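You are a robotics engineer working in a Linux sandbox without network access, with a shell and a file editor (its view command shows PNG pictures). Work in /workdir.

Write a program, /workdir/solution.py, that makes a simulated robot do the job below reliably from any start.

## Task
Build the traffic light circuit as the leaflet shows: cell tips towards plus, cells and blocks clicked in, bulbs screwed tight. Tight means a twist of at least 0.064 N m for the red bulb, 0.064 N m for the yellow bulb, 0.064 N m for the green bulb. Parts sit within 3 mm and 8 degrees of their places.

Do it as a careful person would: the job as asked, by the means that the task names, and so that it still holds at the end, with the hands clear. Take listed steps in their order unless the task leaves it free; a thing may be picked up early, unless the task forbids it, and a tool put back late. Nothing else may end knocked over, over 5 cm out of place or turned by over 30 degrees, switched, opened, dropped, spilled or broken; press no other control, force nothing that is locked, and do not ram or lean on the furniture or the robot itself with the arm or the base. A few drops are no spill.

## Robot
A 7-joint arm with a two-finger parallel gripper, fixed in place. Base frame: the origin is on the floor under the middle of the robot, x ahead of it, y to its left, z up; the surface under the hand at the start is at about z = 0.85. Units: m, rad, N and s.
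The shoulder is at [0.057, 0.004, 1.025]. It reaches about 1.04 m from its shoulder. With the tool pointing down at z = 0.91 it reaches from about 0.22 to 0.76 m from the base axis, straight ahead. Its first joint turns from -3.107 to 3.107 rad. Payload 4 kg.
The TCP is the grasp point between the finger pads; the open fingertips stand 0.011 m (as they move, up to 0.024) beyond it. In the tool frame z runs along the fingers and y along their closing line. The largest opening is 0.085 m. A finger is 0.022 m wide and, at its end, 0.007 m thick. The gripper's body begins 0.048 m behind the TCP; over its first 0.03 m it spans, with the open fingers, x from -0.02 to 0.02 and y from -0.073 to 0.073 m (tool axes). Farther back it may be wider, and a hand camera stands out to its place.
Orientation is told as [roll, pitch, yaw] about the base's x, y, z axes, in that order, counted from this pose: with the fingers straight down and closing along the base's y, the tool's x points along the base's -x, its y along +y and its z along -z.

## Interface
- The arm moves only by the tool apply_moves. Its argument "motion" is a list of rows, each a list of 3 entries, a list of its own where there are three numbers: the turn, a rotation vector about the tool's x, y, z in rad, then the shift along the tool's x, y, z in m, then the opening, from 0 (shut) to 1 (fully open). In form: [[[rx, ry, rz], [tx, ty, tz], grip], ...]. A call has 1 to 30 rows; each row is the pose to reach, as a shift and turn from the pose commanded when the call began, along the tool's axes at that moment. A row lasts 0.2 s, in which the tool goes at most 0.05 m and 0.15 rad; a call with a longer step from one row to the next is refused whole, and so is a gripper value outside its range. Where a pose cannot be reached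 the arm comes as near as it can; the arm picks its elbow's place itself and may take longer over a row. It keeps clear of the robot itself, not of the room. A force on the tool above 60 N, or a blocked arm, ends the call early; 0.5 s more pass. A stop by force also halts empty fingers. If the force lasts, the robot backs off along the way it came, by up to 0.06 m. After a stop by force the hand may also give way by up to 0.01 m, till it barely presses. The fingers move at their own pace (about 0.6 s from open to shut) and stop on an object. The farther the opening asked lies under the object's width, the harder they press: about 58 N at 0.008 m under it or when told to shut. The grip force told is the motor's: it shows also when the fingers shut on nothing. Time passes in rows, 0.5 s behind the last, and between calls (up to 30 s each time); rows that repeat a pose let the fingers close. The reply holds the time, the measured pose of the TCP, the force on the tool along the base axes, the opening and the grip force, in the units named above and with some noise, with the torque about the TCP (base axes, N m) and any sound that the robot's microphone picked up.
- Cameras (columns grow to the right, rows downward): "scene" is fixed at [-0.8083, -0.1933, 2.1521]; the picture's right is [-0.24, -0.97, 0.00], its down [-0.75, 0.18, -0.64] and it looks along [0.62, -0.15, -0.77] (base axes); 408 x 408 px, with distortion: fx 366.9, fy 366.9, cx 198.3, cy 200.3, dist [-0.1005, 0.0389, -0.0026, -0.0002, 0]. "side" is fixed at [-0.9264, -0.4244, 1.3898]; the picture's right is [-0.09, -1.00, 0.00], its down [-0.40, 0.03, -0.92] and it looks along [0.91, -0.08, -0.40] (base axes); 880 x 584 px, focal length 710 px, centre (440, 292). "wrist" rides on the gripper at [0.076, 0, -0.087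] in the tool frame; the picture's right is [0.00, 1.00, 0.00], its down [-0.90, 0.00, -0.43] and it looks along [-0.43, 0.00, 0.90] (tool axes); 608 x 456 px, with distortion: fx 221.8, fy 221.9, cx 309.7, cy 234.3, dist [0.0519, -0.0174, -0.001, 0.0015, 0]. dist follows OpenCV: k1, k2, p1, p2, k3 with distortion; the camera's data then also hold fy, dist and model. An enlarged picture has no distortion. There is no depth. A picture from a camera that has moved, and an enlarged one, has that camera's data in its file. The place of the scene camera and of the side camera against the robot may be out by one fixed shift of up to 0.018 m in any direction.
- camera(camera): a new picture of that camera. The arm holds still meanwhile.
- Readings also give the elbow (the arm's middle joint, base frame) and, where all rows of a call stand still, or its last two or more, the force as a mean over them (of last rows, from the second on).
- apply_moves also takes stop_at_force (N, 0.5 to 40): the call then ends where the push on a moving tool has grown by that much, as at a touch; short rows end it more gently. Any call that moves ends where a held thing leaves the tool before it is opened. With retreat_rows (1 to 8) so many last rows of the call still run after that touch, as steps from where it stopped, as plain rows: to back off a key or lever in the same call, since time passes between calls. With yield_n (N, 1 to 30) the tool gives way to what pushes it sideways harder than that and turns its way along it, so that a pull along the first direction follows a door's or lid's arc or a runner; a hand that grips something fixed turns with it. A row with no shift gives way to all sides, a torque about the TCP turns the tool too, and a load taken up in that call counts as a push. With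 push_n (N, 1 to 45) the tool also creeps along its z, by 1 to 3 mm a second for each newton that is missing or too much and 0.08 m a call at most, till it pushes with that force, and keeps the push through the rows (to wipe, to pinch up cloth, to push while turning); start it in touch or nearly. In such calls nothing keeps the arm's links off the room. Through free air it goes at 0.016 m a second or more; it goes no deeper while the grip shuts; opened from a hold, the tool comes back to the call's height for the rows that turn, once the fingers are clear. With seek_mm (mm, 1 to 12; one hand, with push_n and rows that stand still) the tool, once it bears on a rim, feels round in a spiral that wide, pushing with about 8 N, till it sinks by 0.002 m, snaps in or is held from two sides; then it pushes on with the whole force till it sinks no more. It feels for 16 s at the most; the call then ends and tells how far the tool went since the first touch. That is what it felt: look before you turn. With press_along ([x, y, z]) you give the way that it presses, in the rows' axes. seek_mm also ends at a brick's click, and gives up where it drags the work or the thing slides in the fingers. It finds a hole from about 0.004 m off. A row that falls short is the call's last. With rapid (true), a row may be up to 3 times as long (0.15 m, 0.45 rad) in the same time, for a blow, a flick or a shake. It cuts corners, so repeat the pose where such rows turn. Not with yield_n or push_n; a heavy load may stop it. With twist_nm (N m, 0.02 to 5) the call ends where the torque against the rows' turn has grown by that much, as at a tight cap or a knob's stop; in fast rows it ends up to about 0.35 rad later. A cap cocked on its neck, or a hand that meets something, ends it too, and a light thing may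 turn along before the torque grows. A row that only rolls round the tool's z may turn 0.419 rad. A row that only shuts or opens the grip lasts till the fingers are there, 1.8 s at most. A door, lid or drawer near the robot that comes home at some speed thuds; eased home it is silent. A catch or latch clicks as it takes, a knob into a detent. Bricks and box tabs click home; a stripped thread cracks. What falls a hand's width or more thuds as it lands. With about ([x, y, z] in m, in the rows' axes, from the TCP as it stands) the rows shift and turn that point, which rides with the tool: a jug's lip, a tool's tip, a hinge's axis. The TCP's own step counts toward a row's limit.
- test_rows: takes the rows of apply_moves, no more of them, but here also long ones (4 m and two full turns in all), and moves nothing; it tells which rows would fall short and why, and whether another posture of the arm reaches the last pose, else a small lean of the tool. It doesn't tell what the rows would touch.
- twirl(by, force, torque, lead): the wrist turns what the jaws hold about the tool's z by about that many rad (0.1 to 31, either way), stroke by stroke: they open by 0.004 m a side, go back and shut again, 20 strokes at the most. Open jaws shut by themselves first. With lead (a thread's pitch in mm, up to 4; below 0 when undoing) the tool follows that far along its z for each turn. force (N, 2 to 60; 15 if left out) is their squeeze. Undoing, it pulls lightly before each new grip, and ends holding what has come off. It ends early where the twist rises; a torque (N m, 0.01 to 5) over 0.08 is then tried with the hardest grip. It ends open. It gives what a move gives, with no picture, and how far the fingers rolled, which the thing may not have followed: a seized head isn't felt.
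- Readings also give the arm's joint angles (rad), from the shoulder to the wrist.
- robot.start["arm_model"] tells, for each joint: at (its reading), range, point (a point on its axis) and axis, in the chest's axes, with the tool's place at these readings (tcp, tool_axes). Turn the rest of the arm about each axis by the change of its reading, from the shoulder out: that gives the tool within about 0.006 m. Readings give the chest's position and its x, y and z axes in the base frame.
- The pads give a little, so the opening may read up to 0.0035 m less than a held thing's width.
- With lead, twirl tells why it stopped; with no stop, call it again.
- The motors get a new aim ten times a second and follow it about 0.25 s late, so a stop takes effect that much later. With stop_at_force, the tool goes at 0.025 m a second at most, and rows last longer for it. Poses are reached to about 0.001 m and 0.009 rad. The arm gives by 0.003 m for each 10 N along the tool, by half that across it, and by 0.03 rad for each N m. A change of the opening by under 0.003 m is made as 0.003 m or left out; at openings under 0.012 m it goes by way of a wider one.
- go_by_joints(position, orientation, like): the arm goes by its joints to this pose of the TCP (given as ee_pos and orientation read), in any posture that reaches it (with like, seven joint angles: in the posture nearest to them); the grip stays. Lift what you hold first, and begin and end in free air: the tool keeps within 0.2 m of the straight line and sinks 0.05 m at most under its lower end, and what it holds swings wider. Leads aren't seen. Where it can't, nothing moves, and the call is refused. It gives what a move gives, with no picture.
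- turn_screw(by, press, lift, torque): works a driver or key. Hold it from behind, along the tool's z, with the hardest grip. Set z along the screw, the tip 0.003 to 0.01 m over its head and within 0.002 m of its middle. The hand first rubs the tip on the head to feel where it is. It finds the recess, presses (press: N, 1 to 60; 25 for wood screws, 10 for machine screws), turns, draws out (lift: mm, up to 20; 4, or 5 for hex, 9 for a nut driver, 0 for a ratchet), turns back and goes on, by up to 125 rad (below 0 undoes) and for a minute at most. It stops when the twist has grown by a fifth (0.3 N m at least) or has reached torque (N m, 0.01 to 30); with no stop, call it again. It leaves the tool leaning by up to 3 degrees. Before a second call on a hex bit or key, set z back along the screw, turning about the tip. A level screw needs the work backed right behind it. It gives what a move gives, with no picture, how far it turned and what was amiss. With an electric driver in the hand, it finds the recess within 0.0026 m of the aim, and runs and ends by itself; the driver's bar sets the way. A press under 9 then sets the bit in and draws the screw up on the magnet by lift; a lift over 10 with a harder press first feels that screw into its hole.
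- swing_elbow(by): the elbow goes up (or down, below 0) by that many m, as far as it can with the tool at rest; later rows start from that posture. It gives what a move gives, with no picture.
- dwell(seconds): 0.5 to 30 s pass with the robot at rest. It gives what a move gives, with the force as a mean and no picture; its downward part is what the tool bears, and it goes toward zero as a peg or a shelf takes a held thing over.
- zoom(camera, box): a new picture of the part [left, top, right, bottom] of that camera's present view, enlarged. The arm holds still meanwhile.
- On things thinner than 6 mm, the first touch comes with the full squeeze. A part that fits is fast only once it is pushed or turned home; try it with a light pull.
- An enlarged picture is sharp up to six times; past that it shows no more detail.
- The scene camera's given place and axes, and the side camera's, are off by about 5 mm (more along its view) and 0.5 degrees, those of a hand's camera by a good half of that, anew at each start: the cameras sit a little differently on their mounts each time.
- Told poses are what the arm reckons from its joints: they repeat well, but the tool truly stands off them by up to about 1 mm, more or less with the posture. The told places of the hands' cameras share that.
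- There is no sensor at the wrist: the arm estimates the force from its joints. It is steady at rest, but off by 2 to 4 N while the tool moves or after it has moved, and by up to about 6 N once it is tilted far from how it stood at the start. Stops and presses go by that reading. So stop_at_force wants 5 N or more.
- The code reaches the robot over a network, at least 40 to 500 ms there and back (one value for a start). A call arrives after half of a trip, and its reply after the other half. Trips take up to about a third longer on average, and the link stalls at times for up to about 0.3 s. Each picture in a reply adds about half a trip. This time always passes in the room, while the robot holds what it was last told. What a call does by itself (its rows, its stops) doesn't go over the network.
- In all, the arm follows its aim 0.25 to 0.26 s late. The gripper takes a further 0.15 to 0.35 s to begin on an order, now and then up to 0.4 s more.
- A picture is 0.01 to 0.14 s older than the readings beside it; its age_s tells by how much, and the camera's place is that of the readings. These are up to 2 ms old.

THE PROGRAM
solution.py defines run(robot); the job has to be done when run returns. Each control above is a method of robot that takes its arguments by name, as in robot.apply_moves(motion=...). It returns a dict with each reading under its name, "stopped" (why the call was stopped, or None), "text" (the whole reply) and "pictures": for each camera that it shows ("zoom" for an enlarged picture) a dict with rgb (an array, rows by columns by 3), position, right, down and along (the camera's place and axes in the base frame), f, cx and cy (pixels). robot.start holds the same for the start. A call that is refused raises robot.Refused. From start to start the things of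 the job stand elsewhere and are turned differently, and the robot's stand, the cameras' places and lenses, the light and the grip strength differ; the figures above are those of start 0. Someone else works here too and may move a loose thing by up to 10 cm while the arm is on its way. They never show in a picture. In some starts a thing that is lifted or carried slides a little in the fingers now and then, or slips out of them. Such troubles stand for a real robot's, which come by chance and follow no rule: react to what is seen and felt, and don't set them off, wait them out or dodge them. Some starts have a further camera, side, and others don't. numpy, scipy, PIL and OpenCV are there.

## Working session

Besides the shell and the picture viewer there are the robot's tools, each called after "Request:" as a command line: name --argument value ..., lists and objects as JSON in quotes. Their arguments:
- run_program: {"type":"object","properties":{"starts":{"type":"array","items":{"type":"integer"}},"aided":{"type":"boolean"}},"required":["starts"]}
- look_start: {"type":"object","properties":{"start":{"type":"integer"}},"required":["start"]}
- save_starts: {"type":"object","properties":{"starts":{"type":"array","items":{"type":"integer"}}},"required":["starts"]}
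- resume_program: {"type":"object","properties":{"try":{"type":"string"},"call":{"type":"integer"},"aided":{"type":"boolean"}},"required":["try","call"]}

Start 0 reads:
clock: 0.0
ee_pos: [0.4567, -0.0547, 1.0997]
orientation: [-0.002, 0.0, 0.001]
wrist_force: [0.0, 0.0, 0.0]
wrist_torque: [0.0, 0.0, 0.0]
finger_gap: 0.0852
grip_force: 0.1
joint angles: [-2.436, -0.548, -1.618, 1.422, -0.55, 1.67, -2.391]
elbow: [0.2229, 0.155, 1.3808]
chest position: [0.0002, -0.0002, 1.0248]
chest axes: [[1.0, -0.0002, 0.0], [0.0002, 1.0, 0.0], [0.0, 0.0, 1.0]]
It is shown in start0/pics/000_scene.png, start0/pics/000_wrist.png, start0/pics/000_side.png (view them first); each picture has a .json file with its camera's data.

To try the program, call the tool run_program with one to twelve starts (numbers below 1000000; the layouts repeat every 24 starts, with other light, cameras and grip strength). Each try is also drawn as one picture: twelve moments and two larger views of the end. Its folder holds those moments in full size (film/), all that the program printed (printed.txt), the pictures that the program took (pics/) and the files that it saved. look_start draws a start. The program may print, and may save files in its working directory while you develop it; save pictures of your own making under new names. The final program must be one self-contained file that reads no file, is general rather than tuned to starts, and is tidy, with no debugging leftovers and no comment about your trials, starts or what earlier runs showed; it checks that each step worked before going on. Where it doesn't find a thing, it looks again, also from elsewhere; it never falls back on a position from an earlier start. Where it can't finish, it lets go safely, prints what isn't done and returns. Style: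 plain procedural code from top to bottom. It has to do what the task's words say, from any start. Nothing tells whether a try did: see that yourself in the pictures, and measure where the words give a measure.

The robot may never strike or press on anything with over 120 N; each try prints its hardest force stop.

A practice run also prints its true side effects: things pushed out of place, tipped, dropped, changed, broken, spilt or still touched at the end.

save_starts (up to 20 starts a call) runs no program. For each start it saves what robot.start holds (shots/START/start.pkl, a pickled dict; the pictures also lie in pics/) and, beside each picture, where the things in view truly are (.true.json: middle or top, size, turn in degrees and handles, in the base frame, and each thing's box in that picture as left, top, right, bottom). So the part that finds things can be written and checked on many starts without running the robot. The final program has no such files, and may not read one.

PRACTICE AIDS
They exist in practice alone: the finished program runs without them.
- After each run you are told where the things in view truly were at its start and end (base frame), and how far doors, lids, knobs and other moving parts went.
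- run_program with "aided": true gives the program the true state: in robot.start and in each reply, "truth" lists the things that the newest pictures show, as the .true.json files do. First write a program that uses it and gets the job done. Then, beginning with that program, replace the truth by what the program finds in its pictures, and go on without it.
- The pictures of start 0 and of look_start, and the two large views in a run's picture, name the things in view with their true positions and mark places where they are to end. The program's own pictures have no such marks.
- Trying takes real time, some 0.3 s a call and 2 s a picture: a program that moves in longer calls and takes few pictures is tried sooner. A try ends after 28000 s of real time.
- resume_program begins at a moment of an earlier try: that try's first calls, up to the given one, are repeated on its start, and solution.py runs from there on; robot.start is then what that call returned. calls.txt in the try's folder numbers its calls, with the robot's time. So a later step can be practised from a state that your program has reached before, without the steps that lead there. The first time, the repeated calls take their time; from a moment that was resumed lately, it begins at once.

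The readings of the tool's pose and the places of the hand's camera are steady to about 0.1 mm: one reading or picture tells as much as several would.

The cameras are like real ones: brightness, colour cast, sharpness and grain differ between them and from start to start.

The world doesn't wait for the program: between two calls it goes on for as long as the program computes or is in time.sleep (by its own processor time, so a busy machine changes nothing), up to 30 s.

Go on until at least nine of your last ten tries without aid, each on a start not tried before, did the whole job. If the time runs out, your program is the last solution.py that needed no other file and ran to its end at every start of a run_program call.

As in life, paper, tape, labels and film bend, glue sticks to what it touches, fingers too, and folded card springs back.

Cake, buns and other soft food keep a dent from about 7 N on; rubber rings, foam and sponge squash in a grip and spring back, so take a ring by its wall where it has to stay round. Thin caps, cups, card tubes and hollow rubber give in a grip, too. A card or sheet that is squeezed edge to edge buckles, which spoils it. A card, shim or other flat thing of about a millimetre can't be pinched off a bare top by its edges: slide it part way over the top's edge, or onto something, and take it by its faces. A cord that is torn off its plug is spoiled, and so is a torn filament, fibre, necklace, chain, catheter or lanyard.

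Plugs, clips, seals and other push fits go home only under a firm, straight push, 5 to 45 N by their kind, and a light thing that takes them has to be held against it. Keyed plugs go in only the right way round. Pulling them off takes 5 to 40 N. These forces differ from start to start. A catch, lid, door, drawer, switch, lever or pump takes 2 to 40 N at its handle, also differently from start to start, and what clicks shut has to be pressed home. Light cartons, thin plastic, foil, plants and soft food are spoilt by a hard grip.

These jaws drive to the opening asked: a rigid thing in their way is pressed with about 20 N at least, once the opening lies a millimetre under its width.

```bash
cd /workdir; ls -laR . | head -50; for f in start0/pics/*.json; do echo $f; cat $f; echo; done; nproc; python3 -V
```

```text
.:
total 16
drwxr-xr-x  4 agent agent 4096 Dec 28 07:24 .
drwxr-xr-x 22 root  root  4096 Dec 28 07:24 ..
drwxr-xr-x  2 agent agent 4096 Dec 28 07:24 pics
drwxr-xr-x  3 agent agent 4096 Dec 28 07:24 start0

./pics:
total 8
drwxr-xr-x 2 agent agent 4096 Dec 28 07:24 .
drwxr-xr-x 4 agent agent 4096 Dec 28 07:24 ..

./start0:
total 12
drwxr-xr-x 3 agent agent 4096 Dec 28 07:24 .
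drwxr-xr-x 4 agent agent 4096 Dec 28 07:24 ..
drwxr-xr-x 2 agent agent 4096 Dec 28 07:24 pics

./start0/pics:
total 1524
drwxr-xr-x 2 agent agent   4096 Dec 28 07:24 .
drwxr-xr-x 3 agent agent   4096 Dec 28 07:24 ..
-rw-r--r-- 1 agent agent    280 Jan  1  1970 000_scene.json
-rw-r--r-- 1 agent agent 279854 Jan  1  1970 000_scene.png
-rw-r--r-- 1 agent agent    199 Jan  1  1970 000_side.json
-rw-r--r-- 1 agent agent 860886 Jan  1  1970 000_side.png
-rw-r--r-- 1 agent agent    275 Jan  1  1970 000_wrist.json
-rw-r--r-- 1 agent agent 390409 Jan  1  1970 000_wrist.png
start0/pics/000_scene.json
{"position": [-0.8083, -0.1933, 2.1521], "right": [-0.2366, -0.9716, 0.0], "down": [-0.7472, 0.1819, -0.6392], "along": [0.6211, -0.1512, -0.769], "f": 366.9, "cx": 198.3, "cy": 200.3, "fy": 366.9, "dist": [-0.1005, 0.0389, -0.0026, -0.0002, 0], "model": "radial", "age_s": 0.085}
start0/pics/000_side.json
{"position": [-0.9264, -0.4244, 1.3898], "right": [-0.0851, -0.9964, 0.0], "down": [-0.3977, 0.034, -0.9169], "along": [0.9136, -0.078, -0.3991], "f": 709.8, "cx": 440.0, "cy": 292.0, "age_s": 0.098}
start0/pics/000_wrist.json
{"position": [0.3799, -0.0542, 1.1866], "right": [0.001, 1.0, -0.0007], "down": [0.9025, -0.0005, 0.4307], "along": [0.4307, -0.0011, -0.9025], "f": 221.8, "cx": 309.7, "cy": 234.3, "fy": 221.9, "dist": [0.0519, -0.0174, -0.001, 0.0015, 0], "model": "radial", "age_s": 0.017}
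2
Python 3.13.15
```

View /workdir/start0/pics/000_scene.png

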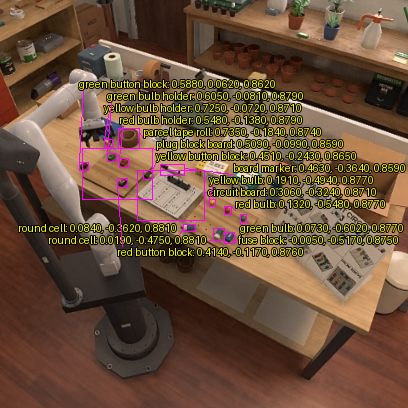

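View /workdir/start0/pics/000_wrist.png

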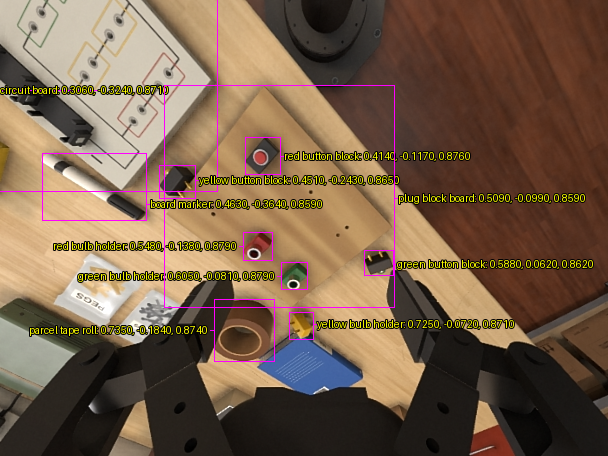

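View /workdir/start0/pics/000_side.png

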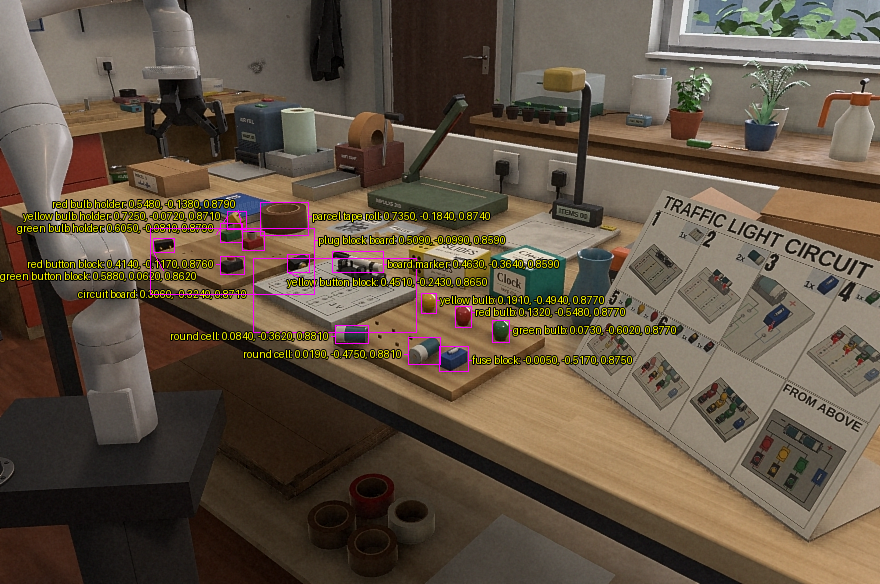

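Request:
save_starts --starts '[0,1,2,3,4,5,6,7,8,9,10,11,12,13,14,15,16,17,18,19]'

```text
shots/0: start.pkl, pics/000_scene.true.json, pics/000_wrist.true.json, pics/000_side.true.json
shots/1: start.pkl, pics/000_scene.true.json, pics/000_wrist.true.json, pics/000_side.true.json
shots/2: start.pkl, pics/000_scene.true.json, pics/000_wrist.true.json, pics/000_side.true.json
shots/3: start.pkl, pics/000_scene.true.json, pics/000_wrist.true.json, pics/000_side.true.json
shots/4: start.pkl, pics/000_scene.true.json, pics/000_wrist.true.json, pics/000_side.true.json
shots/5: start.pkl, pics/000_scene.true.json, pics/000_wrist.true.json, pics/000_side.true.json
shots/6: start.pkl, pics/000_scene.true.json, pics/000_wrist.true.json, pics/000_side.true.json
shots/7: start.pkl, pics/000_scene.true.json, pics/000_wrist.true.json, pics/000_side.true.json
shots/8: start.pkl, pics/000_scene.true.json, pics/000_wrist.true.json, pics/000_side.true.json
shots/9: start.pkl, pics/000_scene.true.json, pics/000_wrist.true.json, pics/000_side.true.json
shots/10: start.pkl, pics/000_scene.true.json, pics/000_wrist.true.json, pics/000_side.true.json
shots/11: start.pkl, pics/000_scene.true.json, pics/000_wrist.true.json, pics/000_side.true.json
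shots/12: start.pkl, pics/000_scene.true.json, pics/000_wrist.true.json, pics/000_side.true.json
shots/13: start.pkl, pics/000_scene.true.json, pics/000_wrist.true.json, pics/000_side.true.json
shots/14: start.pkl, pics/000_scene.true.json, pics/000_wrist.true.json, pics/000_side.true.json
shots/15: start.pkl, pics/000_scene.true.json, pics/000_wrist.true.json, pics/000_side.true.json
shots/16: start.pkl, pics/000_scene.true.json, pics/000_wrist.true.json, pics/000_side.true.json
shots/17: start.pkl, pics/000_scene.true.json, pics/000_wrist.true.json, pics/000_side.true.json
shots/18: start.pkl, pics/000_scene.true.json, pics/000_wrist.true.json, pics/000_side.true.json
shots/19: start.pkl, pics/000_scene.true.json, pics/000_wrist.true.json, pics/000_side.true.json
```

Request:
save_starts --starts '[20,21,22,23]'

```text
shots/20: start.pkl, pics/000_scene.true.json, pics/000_wrist.true.json, pics/000_side.true.json
shots/21: start.pkl, pics/000_scene.true.json, pics/000_wrist.true.json, pics/000_side.true.json
shots/22: start.pkl, pics/000_scene.true.json, pics/000_wrist.true.json, pics/000_side.true.json
shots/23: start.pkl, pics/000_scene.true.json, pics/000_wrist.true.json, pics/000_side.true.json
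```

```bash
cd /workdir; ls -R shots/0; cat shots/0/pics/000_side.true.json; echo; python3 -c "
import pickle
d=pickle.load(open('shots/0/start.pkl','rb'))
for k,v in d.items():
    if k=='pictures':
        for c,p in v.items(): print(c,{a:(b if a!='rgb' else b.shape) for a,b in p.items()})
    else: print(k,v)
"
```

```text
shots/0:
pics
start.pkl

shots/0/pics:
000_scene.json
000_scene.png
000_scene.true.json
000_side.json
000_side.png
000_side.true.json
000_wrist.json
000_wrist.png
000_wrist.true.json
{"time_s": 0.0, "things": [{"name": "circuit board", "centre": [0.306, -0.324, 0.871], "size": [0.24, 0.2, 0.043], "yaw": -139.0, "tilt": 0, "foot_top_z": [0.85, 0.893], "box": [253, 258, 416, 332]}, {"name": "round cell", "centre": [0.084, -0.362, 0.881], "size": [0.05, 0.026, 0.026], "yaw": 77.0, "tilt": 0, "foot_top_z": [0.868, 0.893], "box": [335, 325, 368, 343]}, {"name": "round cell", "centre": [0.019, -0.475, 0.881], "size": [0.05, 0.026, 0.026], "yaw": 138.0, "tilt": 0, "foot_top_z": [0.868, 0.893], "box": [408, 337, 440, 364]}, {"name": "fuse block", "centre": [-0.005, -0.517, 0.875], "size": [0.024, 0.04, 0.038], "yaw": -138.0, "tilt": 0, "foot_top_z": [0.856, 0.894], "box": [439, 346, 468, 371]}, {"name": "red bulb holder", "centre": [0.548, -0.138, 0.879], "size": [0.024, 0.04, 0.046], "yaw": -135.0, "tilt": 0, "foot_top_z": [0.856, 0.902], "box": [242, 231, 264, 250]}, {"name": "yellow bulb holder", "centre": [0.725, -0.072, 0.871], "size": [0.024, 0.04, 0.046], "yaw": 161.0, "tilt": 126, "foot_top_z": [0.842, 0.901], "box": [227, 211, 246, 229]}, {"name": "green bulb holder", "centre": [0.605, -0.081, 0.879], "size": [0.024, 0.04, 0.046], "yaw": -135.0, "tilt": 0, "foot_top_z": [0.856, 0.902], "box": [220, 223, 242, 242]}, {"name": "red bulb", "centre":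 [0.132, -0.548, 0.877], "size": [0.027, 0.027, 0.045], "yaw": -138.0, "tilt": 0, "foot_top_z": [0.855, 0.9], "box": [455, 306, 471, 327]}, {"name": "yellow bulb", "centre": [0.191, -0.494, 0.877], "size": [0.027, 0.027, 0.045], "yaw": -138.0, "tilt": 0, "foot_top_z": [0.855, 0.9], "box": [421, 293, 436, 313]}, {"name": "green bulb", "centre": [0.073, -0.602, 0.877], "size": [0.027, 0.027, 0.045], "yaw": -138.0, "tilt": 0, "foot_top_z": [0.855, 0.9], "box": [492, 320, 509, 342]}, {"name": "red button block", "centre": [0.414, -0.117, 0.876], "size": [0.024, 0.04, 0.041], "yaw": -135.0, "tilt": 0, "foot_top_z": [0.856, 0.897], "box": [220, 256, 244, 274]}, {"name": "yellow button block", "centre": [0.451, -0.243, 0.865], "size": [0.024, 0.04, 0.041], "yaw": -135.0, "tilt": 111, "foot_top_z": [0.847, 0.884], "box": [287, 254, 309, 272]}, {"name": "green button block", "centre": [0.588, 0.062, 0.862], "size": [0.024, 0.04, 0.041], "yaw": -158.0, "tilt": 90, "foot_top_z": [0.85, 0.874], "box": [153, 238, 174, 252]}, {"name": "plug block board", "centre": [0.509, -0.099, 0.859], "size": [0.26, 0.23, 0.018], "yaw": -135.0, "tilt": 0, "foot_top_z": [0.85, 0.868], "box": [150, 228, 314, 294]}, {"name": "parcel tape roll", "centre": [0.735, -0.184, 0.874], "size": [0.11, 0.105, 0.048], "yaw": 45.0, "tilt": 0, "foot_top_z": [0.85, 0.898], "box": [260, 202, 308, 235]}, {"name": "board marker", "centre": [0.463, -0.364, 0.859], "size": [0.13, 0.018, 0.018], "yaw": 49.0, "tilt": 0, "foot_top_z": [0.85, 0.868], "box": [332, 251, 383, 272]}]}
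stopped None
text clock: 0.0
ee_pos: [0.4567, -0.0547, 1.0997]
orientation: [-0.002, 0.0, 0.001]
wrist_force: [0.0, 0.0, 0.0]
wrist_torque: [0.0, 0.0, 0.0]
finger_gap: 0.0852
grip_force: 0.1
joint angles: [-2.436, -0.548, -1.618, 1.422, -0.55, 1.67, -2.391]
elbow: [0.2229, 0.155, 1.3808]
chest position: [0.0002, -0.0002, 1.0248]
chest axes: [[1.0, -0.0002, 0.0], [0.0002, 1.0, 0.0], [0.0, 0.0, 1.0]]
clock 0.0
ee_pos [0.4567, -0.0547, 1.0997]
orientation [-0.002, 0.0, 0.001]
wrist_force [0.0, 0.0, 0.0]
wrist_torque [0.0, 0.0, 0.0]
finger_gap 0.0852
grip_force 0.1
joint angles [-2.436, -0.548, -1.618, 1.422, -0.55, 1.67, -2.391]
elbow [0.2229, 0.155, 1.3808]
chest position [0.0002, -0.0002, 1.0248]
chest axes [[1.0, -0.0002, 0.0], [0.0002, 1.0, 0.0], [0.0, 0.0, 1.0]]
scene {'position': array([-0.8083, -0.1933,  2.1521]), 'right': array([-0.2366, -0.9716,  0.    ]), 'down': array([-0.7472,  0.1819, -0.6392]), 'along': array([ 0.6211, -0.1512, -0.769 ]), 'f': 366.9, 'cx': 198.3, 'cy': 200.3, 'fy': 366.9, 'dist': array([-0.1005,  0.0389, -0.0026, -0.0002,  0.    ]), 'model': 'radial', 'age_s': 0.085, 'rgb': (408, 408, 3)}
wrist {'position': array([ 0.3799, -0.0542,  1.1866]), 'right': array([ 1.e-03,  1.e+00, -7.e-04]), 'down': array([ 9.025e-01, -5.000e-04,  4.307e-01]), 'along': array([ 0.4307, -0.0011, -0.9025]), 'f': 221.8, 'cx': 309.7, 'cy': 234.3, 'fy': 221.9, 'dist': array([ 0.0519, -0.0174, -0.001 ,  0.0015,  0.    ]), 'model': 'radial', 'age_s': 0.017, 'rgb': (456, 608, 3)}
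side {'position': array([-0.9264, -0.4244,  1.3898]), 'right': array([-0.0851, -0.9964,  0.    ]), 'down': array([-0.3977,  0.034 , -0.9169]), 'along': array([ 0.9136, -0.078 , -0.3991]), 'f': 709.8, 'cx': 440.0, 'cy': 292.0, 'age_s': 0.098, 'rgb': (584, 880, 3)}
arm_model {'at': [-2.437, -0.54821, -1.61757, 1.42314, -0.54943, 1.67063, -2.39145], 'range': [[-3.05433, 3.05433], [-2.19911, 2.19911], [-3.05433, 3.05433], [0.03491, 2.53073], [-3.05433, 3.05433], [-2.04204, 2.04204], [-3.05433, 3.05433]], 'point': [[0.06, 0.0, -0.1284], [0.0565, 0.0041, 0.0], [0.1359, 0.08, 0.1796], [0.2234, 0.1547, 0.3558], [0.3792, 0.0173, 0.3736], [0.4565, -0.0544, 0.3844], [0.4567, -0.0546, 0.2169]], 'axis': [[0.0, 0.0, 1.0], [0.6477, -0.7619, 0.0], [-0.397, -0.3376, -0.8535], [0.6192, 0.5879, -0.5206], [-0.7285, 0.6775, -0.1015], [0.6811, 0.7322, -0.0012], [-0.0005, 0.0021, 1.0]], 'slides': [False, False, False, False, False, False, False], 'tcp': [0.4567, -0.0549, 0.0749], 'tool_axes': [[-1.0, -0.0009, -0.0005], [-0.0009, 1.0, -0.0021], [0.0005, -0.0021, -1.0]]}
```

View /workdir/shots/0/pics/000_side.png

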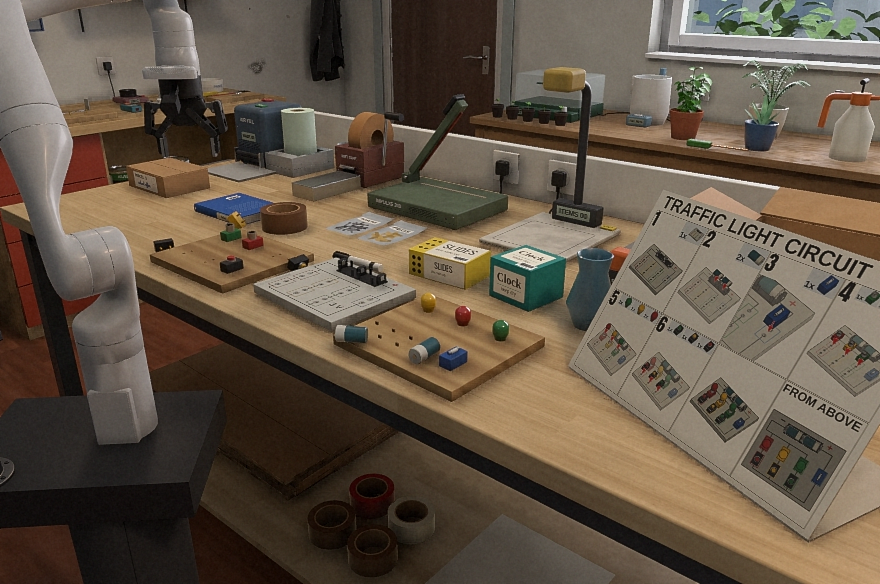

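```bash
cd /workdir; cat > tr.py <<'E'
import json,sys,glob
def truth(s):
    T={}
    for c in ['side','scene','wrist']:
        try: d=json.load(open(f'shots/{s}/pics/000_{c}.true.json'))
        except FileNotFoundError: continue
        for t in d['things']:
            T[(t['name'],tuple(t['centre']))]=t
    return list(T.values())
if __name__=='__main__':
  for s in map(int,sys.argv[1:]):
    print('== start',s)
    for t in sorted(truth(s),key=lambda t:t['name']):
        print('  %-22s'%t['name'],t['centre'],t['size'],t['yaw'],t['tilt'],{k:v for k,v in t.items() if k not in('name','centre','size','yaw','tilt','box','foot_top_z')})
E
python3 tr.py 1 2 3 4 5 6 7 8
```

```text
== start 1
  circuit board          [0.375, -0.375, 0.871] [0.24, 0.2, 0.043] -135.0 0 {}
  fuse block             [0.064, -0.597, 0.875] [0.024, 0.04, 0.038] -133.0 0 {}
  green bulb             [0.147, -0.676, 0.877] [0.027, 0.027, 0.045] -133.0 0 {}
  green bulb holder      [0.705, -0.038, 0.862] [0.024, 0.04, 0.046] 113.0 90 {}
  green button block     [0.541, -0.013, 0.862] [0.024, 0.04, 0.041] -40.0 90 {}
  plug block board       [0.58, -0.17, 0.859] [0.26, 0.23, 0.018] -147.0 0 {}
  red bulb               [0.202, -0.617, 0.877] [0.027, 0.027, 0.045] -133.0 0 {}
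  red bulb holder        [0.61, -0.216, 0.879] [0.024, 0.04, 0.046] -147.0 0 {}
  red button block       [0.483, -0.167, 0.876] [0.024, 0.04, 0.041] -147.0 0 {}
  round cell             [0.143, -0.6, 0.881] [0.05, 0.026, 0.026] -51.0 0 {}
  round cell             [0.249, -0.451, 0.863] [0.05, 0.026, 0.026] -43.0 45 {}
  yellow bulb            [0.254, -0.71, 0.864] [0.027, 0.027, 0.045] 154.0 96 {}
  yellow bulb holder     [0.543, -0.259, 0.879] [0.024, 0.04, 0.046] -147.0 0 {}
  yellow button block    [0.617, -0.08, 0.876] [0.024, 0.04, 0.041] -147.0 0 {}
== start 2
  board marker           [0.498, -0.4, 0.859] [0.13, 0.018, 0.018] 49.0 0 {}
  circuit board          [0.315, -0.329, 0.871] [0.24, 0.2, 0.043] -136.0 0 {}
  fuse block             [0.041, -0.58, 0.875] [0.024, 0.04, 0.038] -132.0 0 {}
  green bulb             [0.127, -0.657, 0.877] [0.027, 0.027, 0.045] -132.0 0 {}
  green bulb holder      [0.67, -0.106, 0.879] [0.024, 0.04, 0.046] -130.0 0 {}
  green button block     [0.535, -0.097, 0.876] [0.024, 0.04, 0.041] -130.0 0 {}
  parcel tape roll       [0.771, -0.219, 0.874] [0.11, 0.105, 0.048] 45.0 0 {}
  plug block board       [0.577, -0.132, 0.859] [0.26, 0.23, 0.018] -130.0 0 {}
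  red bulb               [0.18, -0.597, 0.877] [0.027, 0.027, 0.045] -132.0 0 {}
  red bulb holder        [0.619, -0.168, 0.879] [0.024, 0.04, 0.046] -130.0 0 {}
  red button block       [0.418, -0.214, 0.862] [0.024, 0.04, 0.041] -150.0 90 {}
  round cell             [0.047, -0.506, 0.881] [0.05, 0.026, 0.026] -178.0 0 {}
  round cell             [0.137, -0.556, 0.881] [0.05, 0.026, 0.026] 146.0 0 {}
  yellow bulb            [0.233, -0.537, 0.877] [0.027, 0.027, 0.045] -132.0 0 {}
  yellow bulb holder     [0.568, -0.229, 0.879] [0.024, 0.04, 0.046] -130.0 0 {}
  yellow button block    [0.51, 0.022, 0.862] [0.024, 0.04, 0.041] 100.0 90 {}
== start 3
  big barcoded slide box [0.67, -0.16, 0.877] [0.14, 0.09, 0.055] -86.0 0 {}
  board marker           [0.585, 0.02, 0.859] [0.13, 0.018, 0.018] 94.0 0 {}
  circuit board          [0.43, -0.05, 0.871] [0.24, 0.2, 0.043] -90.0 0 {}
  fuse block             [0.431, -0.499, 0.862] [0.024, 0.04, 0.038] -90.0 90 {}
  green bulb             [0.432, -0.193, 0.864] [0.027, 0.027, 0.045] -9.0 96 {}
  green bulb holder      [0.3, 0.317, 0.866] [0.024, 0.04, 0.046] -180.0 106 {}
  green button block     [0.375, 0.24, 0.876] [0.024, 0.04, 0.041] -90.0 0 {}
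  plug block board       [0.43, 0.24, 0.859] [0.26, 0.23, 0.018] -90.0 0 {}
  red bulb               [0.293, -0.376, 0.864] [0.027, 0.027, 0.045] 122.0 96 {}
  red bulb holder        [0.652, 0.091, 0.862] [0.024, 0.04, 0.046] 38.0 90 {}
  red button block       [0.403, 0.096, 0.865] [0.024, 0.04, 0.041] -84.0 110 {}
  round cell             [0.429, -0.334, 0.881] [0.05, 0.026, 0.026] 149.0 0 {}
  round cell             [0.43, -0.255, 0.881] [0.05, 0.026, 0.026] -4.0 0 {}
  yellow bulb            [0.56, -0.236, 0.862] [0.027, 0.027, 0.045] -77.0 73 {}
  yellow bulb holder     [0.561, 0.141, 0.866] [0.024, 0.04, 0.046] 1.0 105 {}
  yellow button block    [0.636, 0.22, 0.862] [0.024, 0.04, 0.041] -12.0 90 {}
== start 4
  big barcoded slide box [0.431, -0.516, 0.877] [0.14, 0.09, 0.055] -131.0 0 {}
  board marker           [0.498, -0.329, 0.859] [0.13, 0.018, 0.018] 49.0 0 {}
  bulb board             [0.118, -0.468, 0.862] [0.26, 0.23, 0.024] -134.0 0 {}
  circuit board          [0.319, -0.246, 0.871] [0.24, 0.2, 0.043] -129.0 0 {}
  fuse block             [0.142, -0.65, 0.862] [0.024, 0.04, 0.038] -26.0 90 {}
  green bulb             [0.105, -0.568, 0.877] [0.027, 0.027, 0.045] -134.0 0 {}
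  green bulb holder      [0.64, -0.046, 0.879] [0.024, 0.04, 0.046] -135.0 0 {}
  green button block     [0.538, 0.123, 0.862] [0.024, 0.04, 0.041] -1.0 90 {}
  red bulb               [0.161, -0.51, 0.877] [0.027, 0.027, 0.045] -134.0 0 {}
  red bulb holder        [0.737, -0.066, 0.862] [0.024, 0.04, 0.046] 112.0 90 {}
  red button block       [0.449, -0.081, 0.876] [0.024, 0.04, 0.041] -135.0 0 {}
  round cell             [0.33, -0.526, 0.863] [0.05, 0.026, 0.026] -134.0 18 {}
  round cell             [0.086, -0.35, 0.881] [0.05, 0.026, 0.026] 4.0 0 {}
  yellow bulb            [0.217, -0.453, 0.877] [0.027, 0.027, 0.045] -134.0 0 {}
  yellow bulb holder     [0.527, -0.159, 0.879] [0.024, 0.04, 0.046] -135.0 0 {}
  yellow button block    [0.562, 0.032, 0.876] [0.024, 0.04, 0.041] -135.0 0 {}
== start 5
  big barcoded slide box [0.72, -0.21, 0.877] [0.14, 0.09, 0.055] -86.0 0 {}
  board marker           [0.635, -0.03, 0.859] [0.13, 0.018, 0.018] 94.0 0 {}
  bulb board             [0.48, -0.39, 0.862] [0.26, 0.23, 0.024] -90.0 0 {}
  circuit board          [0.48, -0.1, 0.871] [0.24, 0.2, 0.043] -90.0 0 {}
  fuse block             [0.425, -0.47, 0.875] [0.024, 0.04, 0.038] -90.0 0 {}
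  green bulb             [0.61, -0.399, 0.864] [0.027, 0.027, 0.045] 83.0 96 {}
  green bulb holder      [0.521, 0.279, 0.879] [0.024, 0.04, 0.046] -93.0 0 {}
  green button block     [0.406, 0.205, 0.876] [0.024, 0.04, 0.041] -93.0 0 {}
  red bulb               [0.54, -0.39, 0.877] [0.027, 0.027, 0.045] -90.0 0 {}
  red bulb holder        [0.516, 0.199, 0.879] [0.024, 0.04, 0.046] -93.0 0 {}
  red button block       [0.513, 0.046, 0.862] [0.024, 0.04, 0.041] -172.0 90 {}
  round cell             [0.484, -0.45, 0.881] [0.05, 0.026, 0.026] 49.0 0 {}
  round cell             [0.642, -0.559, 0.863] [0.05, 0.026, 0.026] -143.0 78 {}
  yellow bulb            [0.626, -0.243, 0.864] [0.027, 0.027, 0.045] -23.0 96 {}
  yellow bulb holder     [0.511, 0.119, 0.879] [0.024, 0.04, 0.046] -93.0 0 {}
  yellow button block    [0.699, 0.117, 0.862] [0.024, 0.04, 0.041] -24.0 90 {}
== start 6
  circuit board          [0.446, -0.314, 0.871] [0.24, 0.2, 0.043] -141.0 0 {}
  fuse block             [0.129, -0.52, 0.875] [0.024, 0.04, 0.038] -134.0 0 {}
  green bulb             [0.211, -0.6, 0.877] [0.027, 0.027, 0.045] -134.0 0 {}
  green bulb holder      [0.744, -0.223, 0.865] [0.024, 0.04, 0.046] -52.0 104 {}
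  green button block     [0.631, -0.065, 0.876] [0.024, 0.04, 0.041] -133.0 0 {}
  plug block board       [0.671, -0.102, 0.859] [0.26, 0.23, 0.018] -133.0 0 {}
  red bulb               [0.267, -0.543, 0.877] [0.027, 0.027, 0.045] -134.0 0 {}
  red bulb holder        [0.712, -0.139, 0.879] [0.024, 0.04, 0.046] -133.0 0 {}
  red button block       [0.577, -0.124, 0.876] [0.024, 0.04, 0.041] -133.0 0 {}
  round cell             [0.195, -0.558, 0.881] [0.05, 0.026, 0.026] 47.0 0 {}
  round cell             [0.37, -0.515, 0.881] [0.05, 0.026, 0.026] 162.0 0 {}
  yellow bulb            [0.323, -0.486, 0.877] [0.027, 0.027, 0.045] -134.0 0 {}
  yellow bulb holder     [0.658, -0.198, 0.879] [0.024, 0.04, 0.046] -133.0 0 {}
  yellow button block    [0.591, 0.034, 0.862] [0.024, 0.04, 0.041] 141.0 90 {}
== start 7
  bulb board             [0.096, -0.518, 0.862] [0.26, 0.23, 0.024] -134.0 0 {}
  circuit board          [0.279, -0.306, 0.871] [0.24, 0.2, 0.043] 47.0 0 {}
  clock box              [0.276, -0.686, 0.89] [0.1, 0.1, 0.08] -143.0 0 {}
  fuse block             [0.001, -0.537, 0.875] [0.024, 0.04, 0.038] -134.0 0 {}
  green bulb             [0.083, -0.617, 0.877] [0.027, 0.027, 0.045] -134.0 0 {}
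  green bulb holder      [0.605, -0.081, 0.879] [0.024, 0.04, 0.046] -135.0 0 {}
  green button block     [0.636, -0.266, 0.862] [0.024, 0.04, 0.041] -53.0 90 {}
  red bulb               [0.02, -0.398, 0.864] [0.027, 0.027, 0.045] 81.0 96 {}
  red bulb holder        [0.67, -0.055, 0.866] [0.024, 0.04, 0.046] 45.0 106 {}
  red button block       [0.351, -0.155, 0.862] [0.024, 0.04, 0.041] -134.0 90 {}
  round cell             [-0.054, -0.517, 0.881] [0.05, 0.026, 0.026] -145.0 0 {}
  round cell             [0.172, -0.583, 0.881] [0.05, 0.026, 0.026] -3.0 0 {}
  yellow bulb            [0.195, -0.503, 0.877] [0.027, 0.027, 0.045] -134.0 0 {}
  yellow bulb holder     [0.388, -0.03, 0.865] [0.024, 0.04, 0.046] 132.0 104 {}
  yellow button block    [0.562, 0.106, 0.862] [0.024, 0.04, 0.041] 81.0 90 {}
== start 8
  bulb board             [0.17, -0.651, 0.862] [0.26, 0.23, 0.024] -135.0 0 {}
  circuit board          [0.377, -0.426, 0.871] [0.24, 0.2, 0.043] -133.0 0 {}
  fuse block             [0.132, -0.497, 0.862] [0.024, 0.04, 0.038] 125.0 90 {}
  green bulb             [0.269, -0.541, 0.864] [0.027, 0.027, 0.045] -63.0 96 {}
  green bulb holder      [0.675, -0.223, 0.879] [0.024, 0.04, 0.046] -135.0 0 {}
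  green button block     [0.541, -0.202, 0.876] [0.024, 0.04, 0.041] -135.0 0 {}
  red bulb               [0.269, -0.752, 0.864] [0.027, 0.027, 0.045] 136.0 96 {}
  red bulb holder        [0.64, -0.372, 0.865] [0.024, 0.04, 0.046] -53.0 104 {}
  red button block       [0.498, -0.132, 0.865] [0.024, 0.04, 0.041] 163.0 107 {}
  round cell             [0.177, -0.778, 0.881] [0.05, 0.026, 0.026] 10.0 0 {}
  round cell             [0.365, -0.597, 0.863] [0.05, 0.026, 0.026] -40.0 157 {}
  yellow bulb            [0.269, -0.636, 0.877] [0.027, 0.027, 0.045] -135.0 0 {}
  yellow bulb holder     [0.564, -0.072, 0.866] [0.024, 0.04, 0.046] 135.0 106 {}
  yellow button block    [0.726, -0.135, 0.862] [0.024, 0.04, 0.041] 45.0 90 {}
```

```bash
cd /workdir; python3 -c "
from PIL import Image
for k in range(4):
  W=Image.new('RGB',(880*2,584*3))
  for i in range(6):
    W.paste(Image.open(f'shots/{k*6+i}/pics/000_side.png'),((i%2)*880,(i//2)*584))
  W.save(f'pics/side{k}.png')
for k in range(2):
  W=Image.new('RGB',(608*3,456*4))
  for i in range(12):
    W.paste(Image.open(f'shots/{k*12+i}/pics/000_wrist.png'),((i%3)*608,(i//3)*456))
  W.save(f'pics/wrist{k}.png')
"
```

```text
(no output)
```

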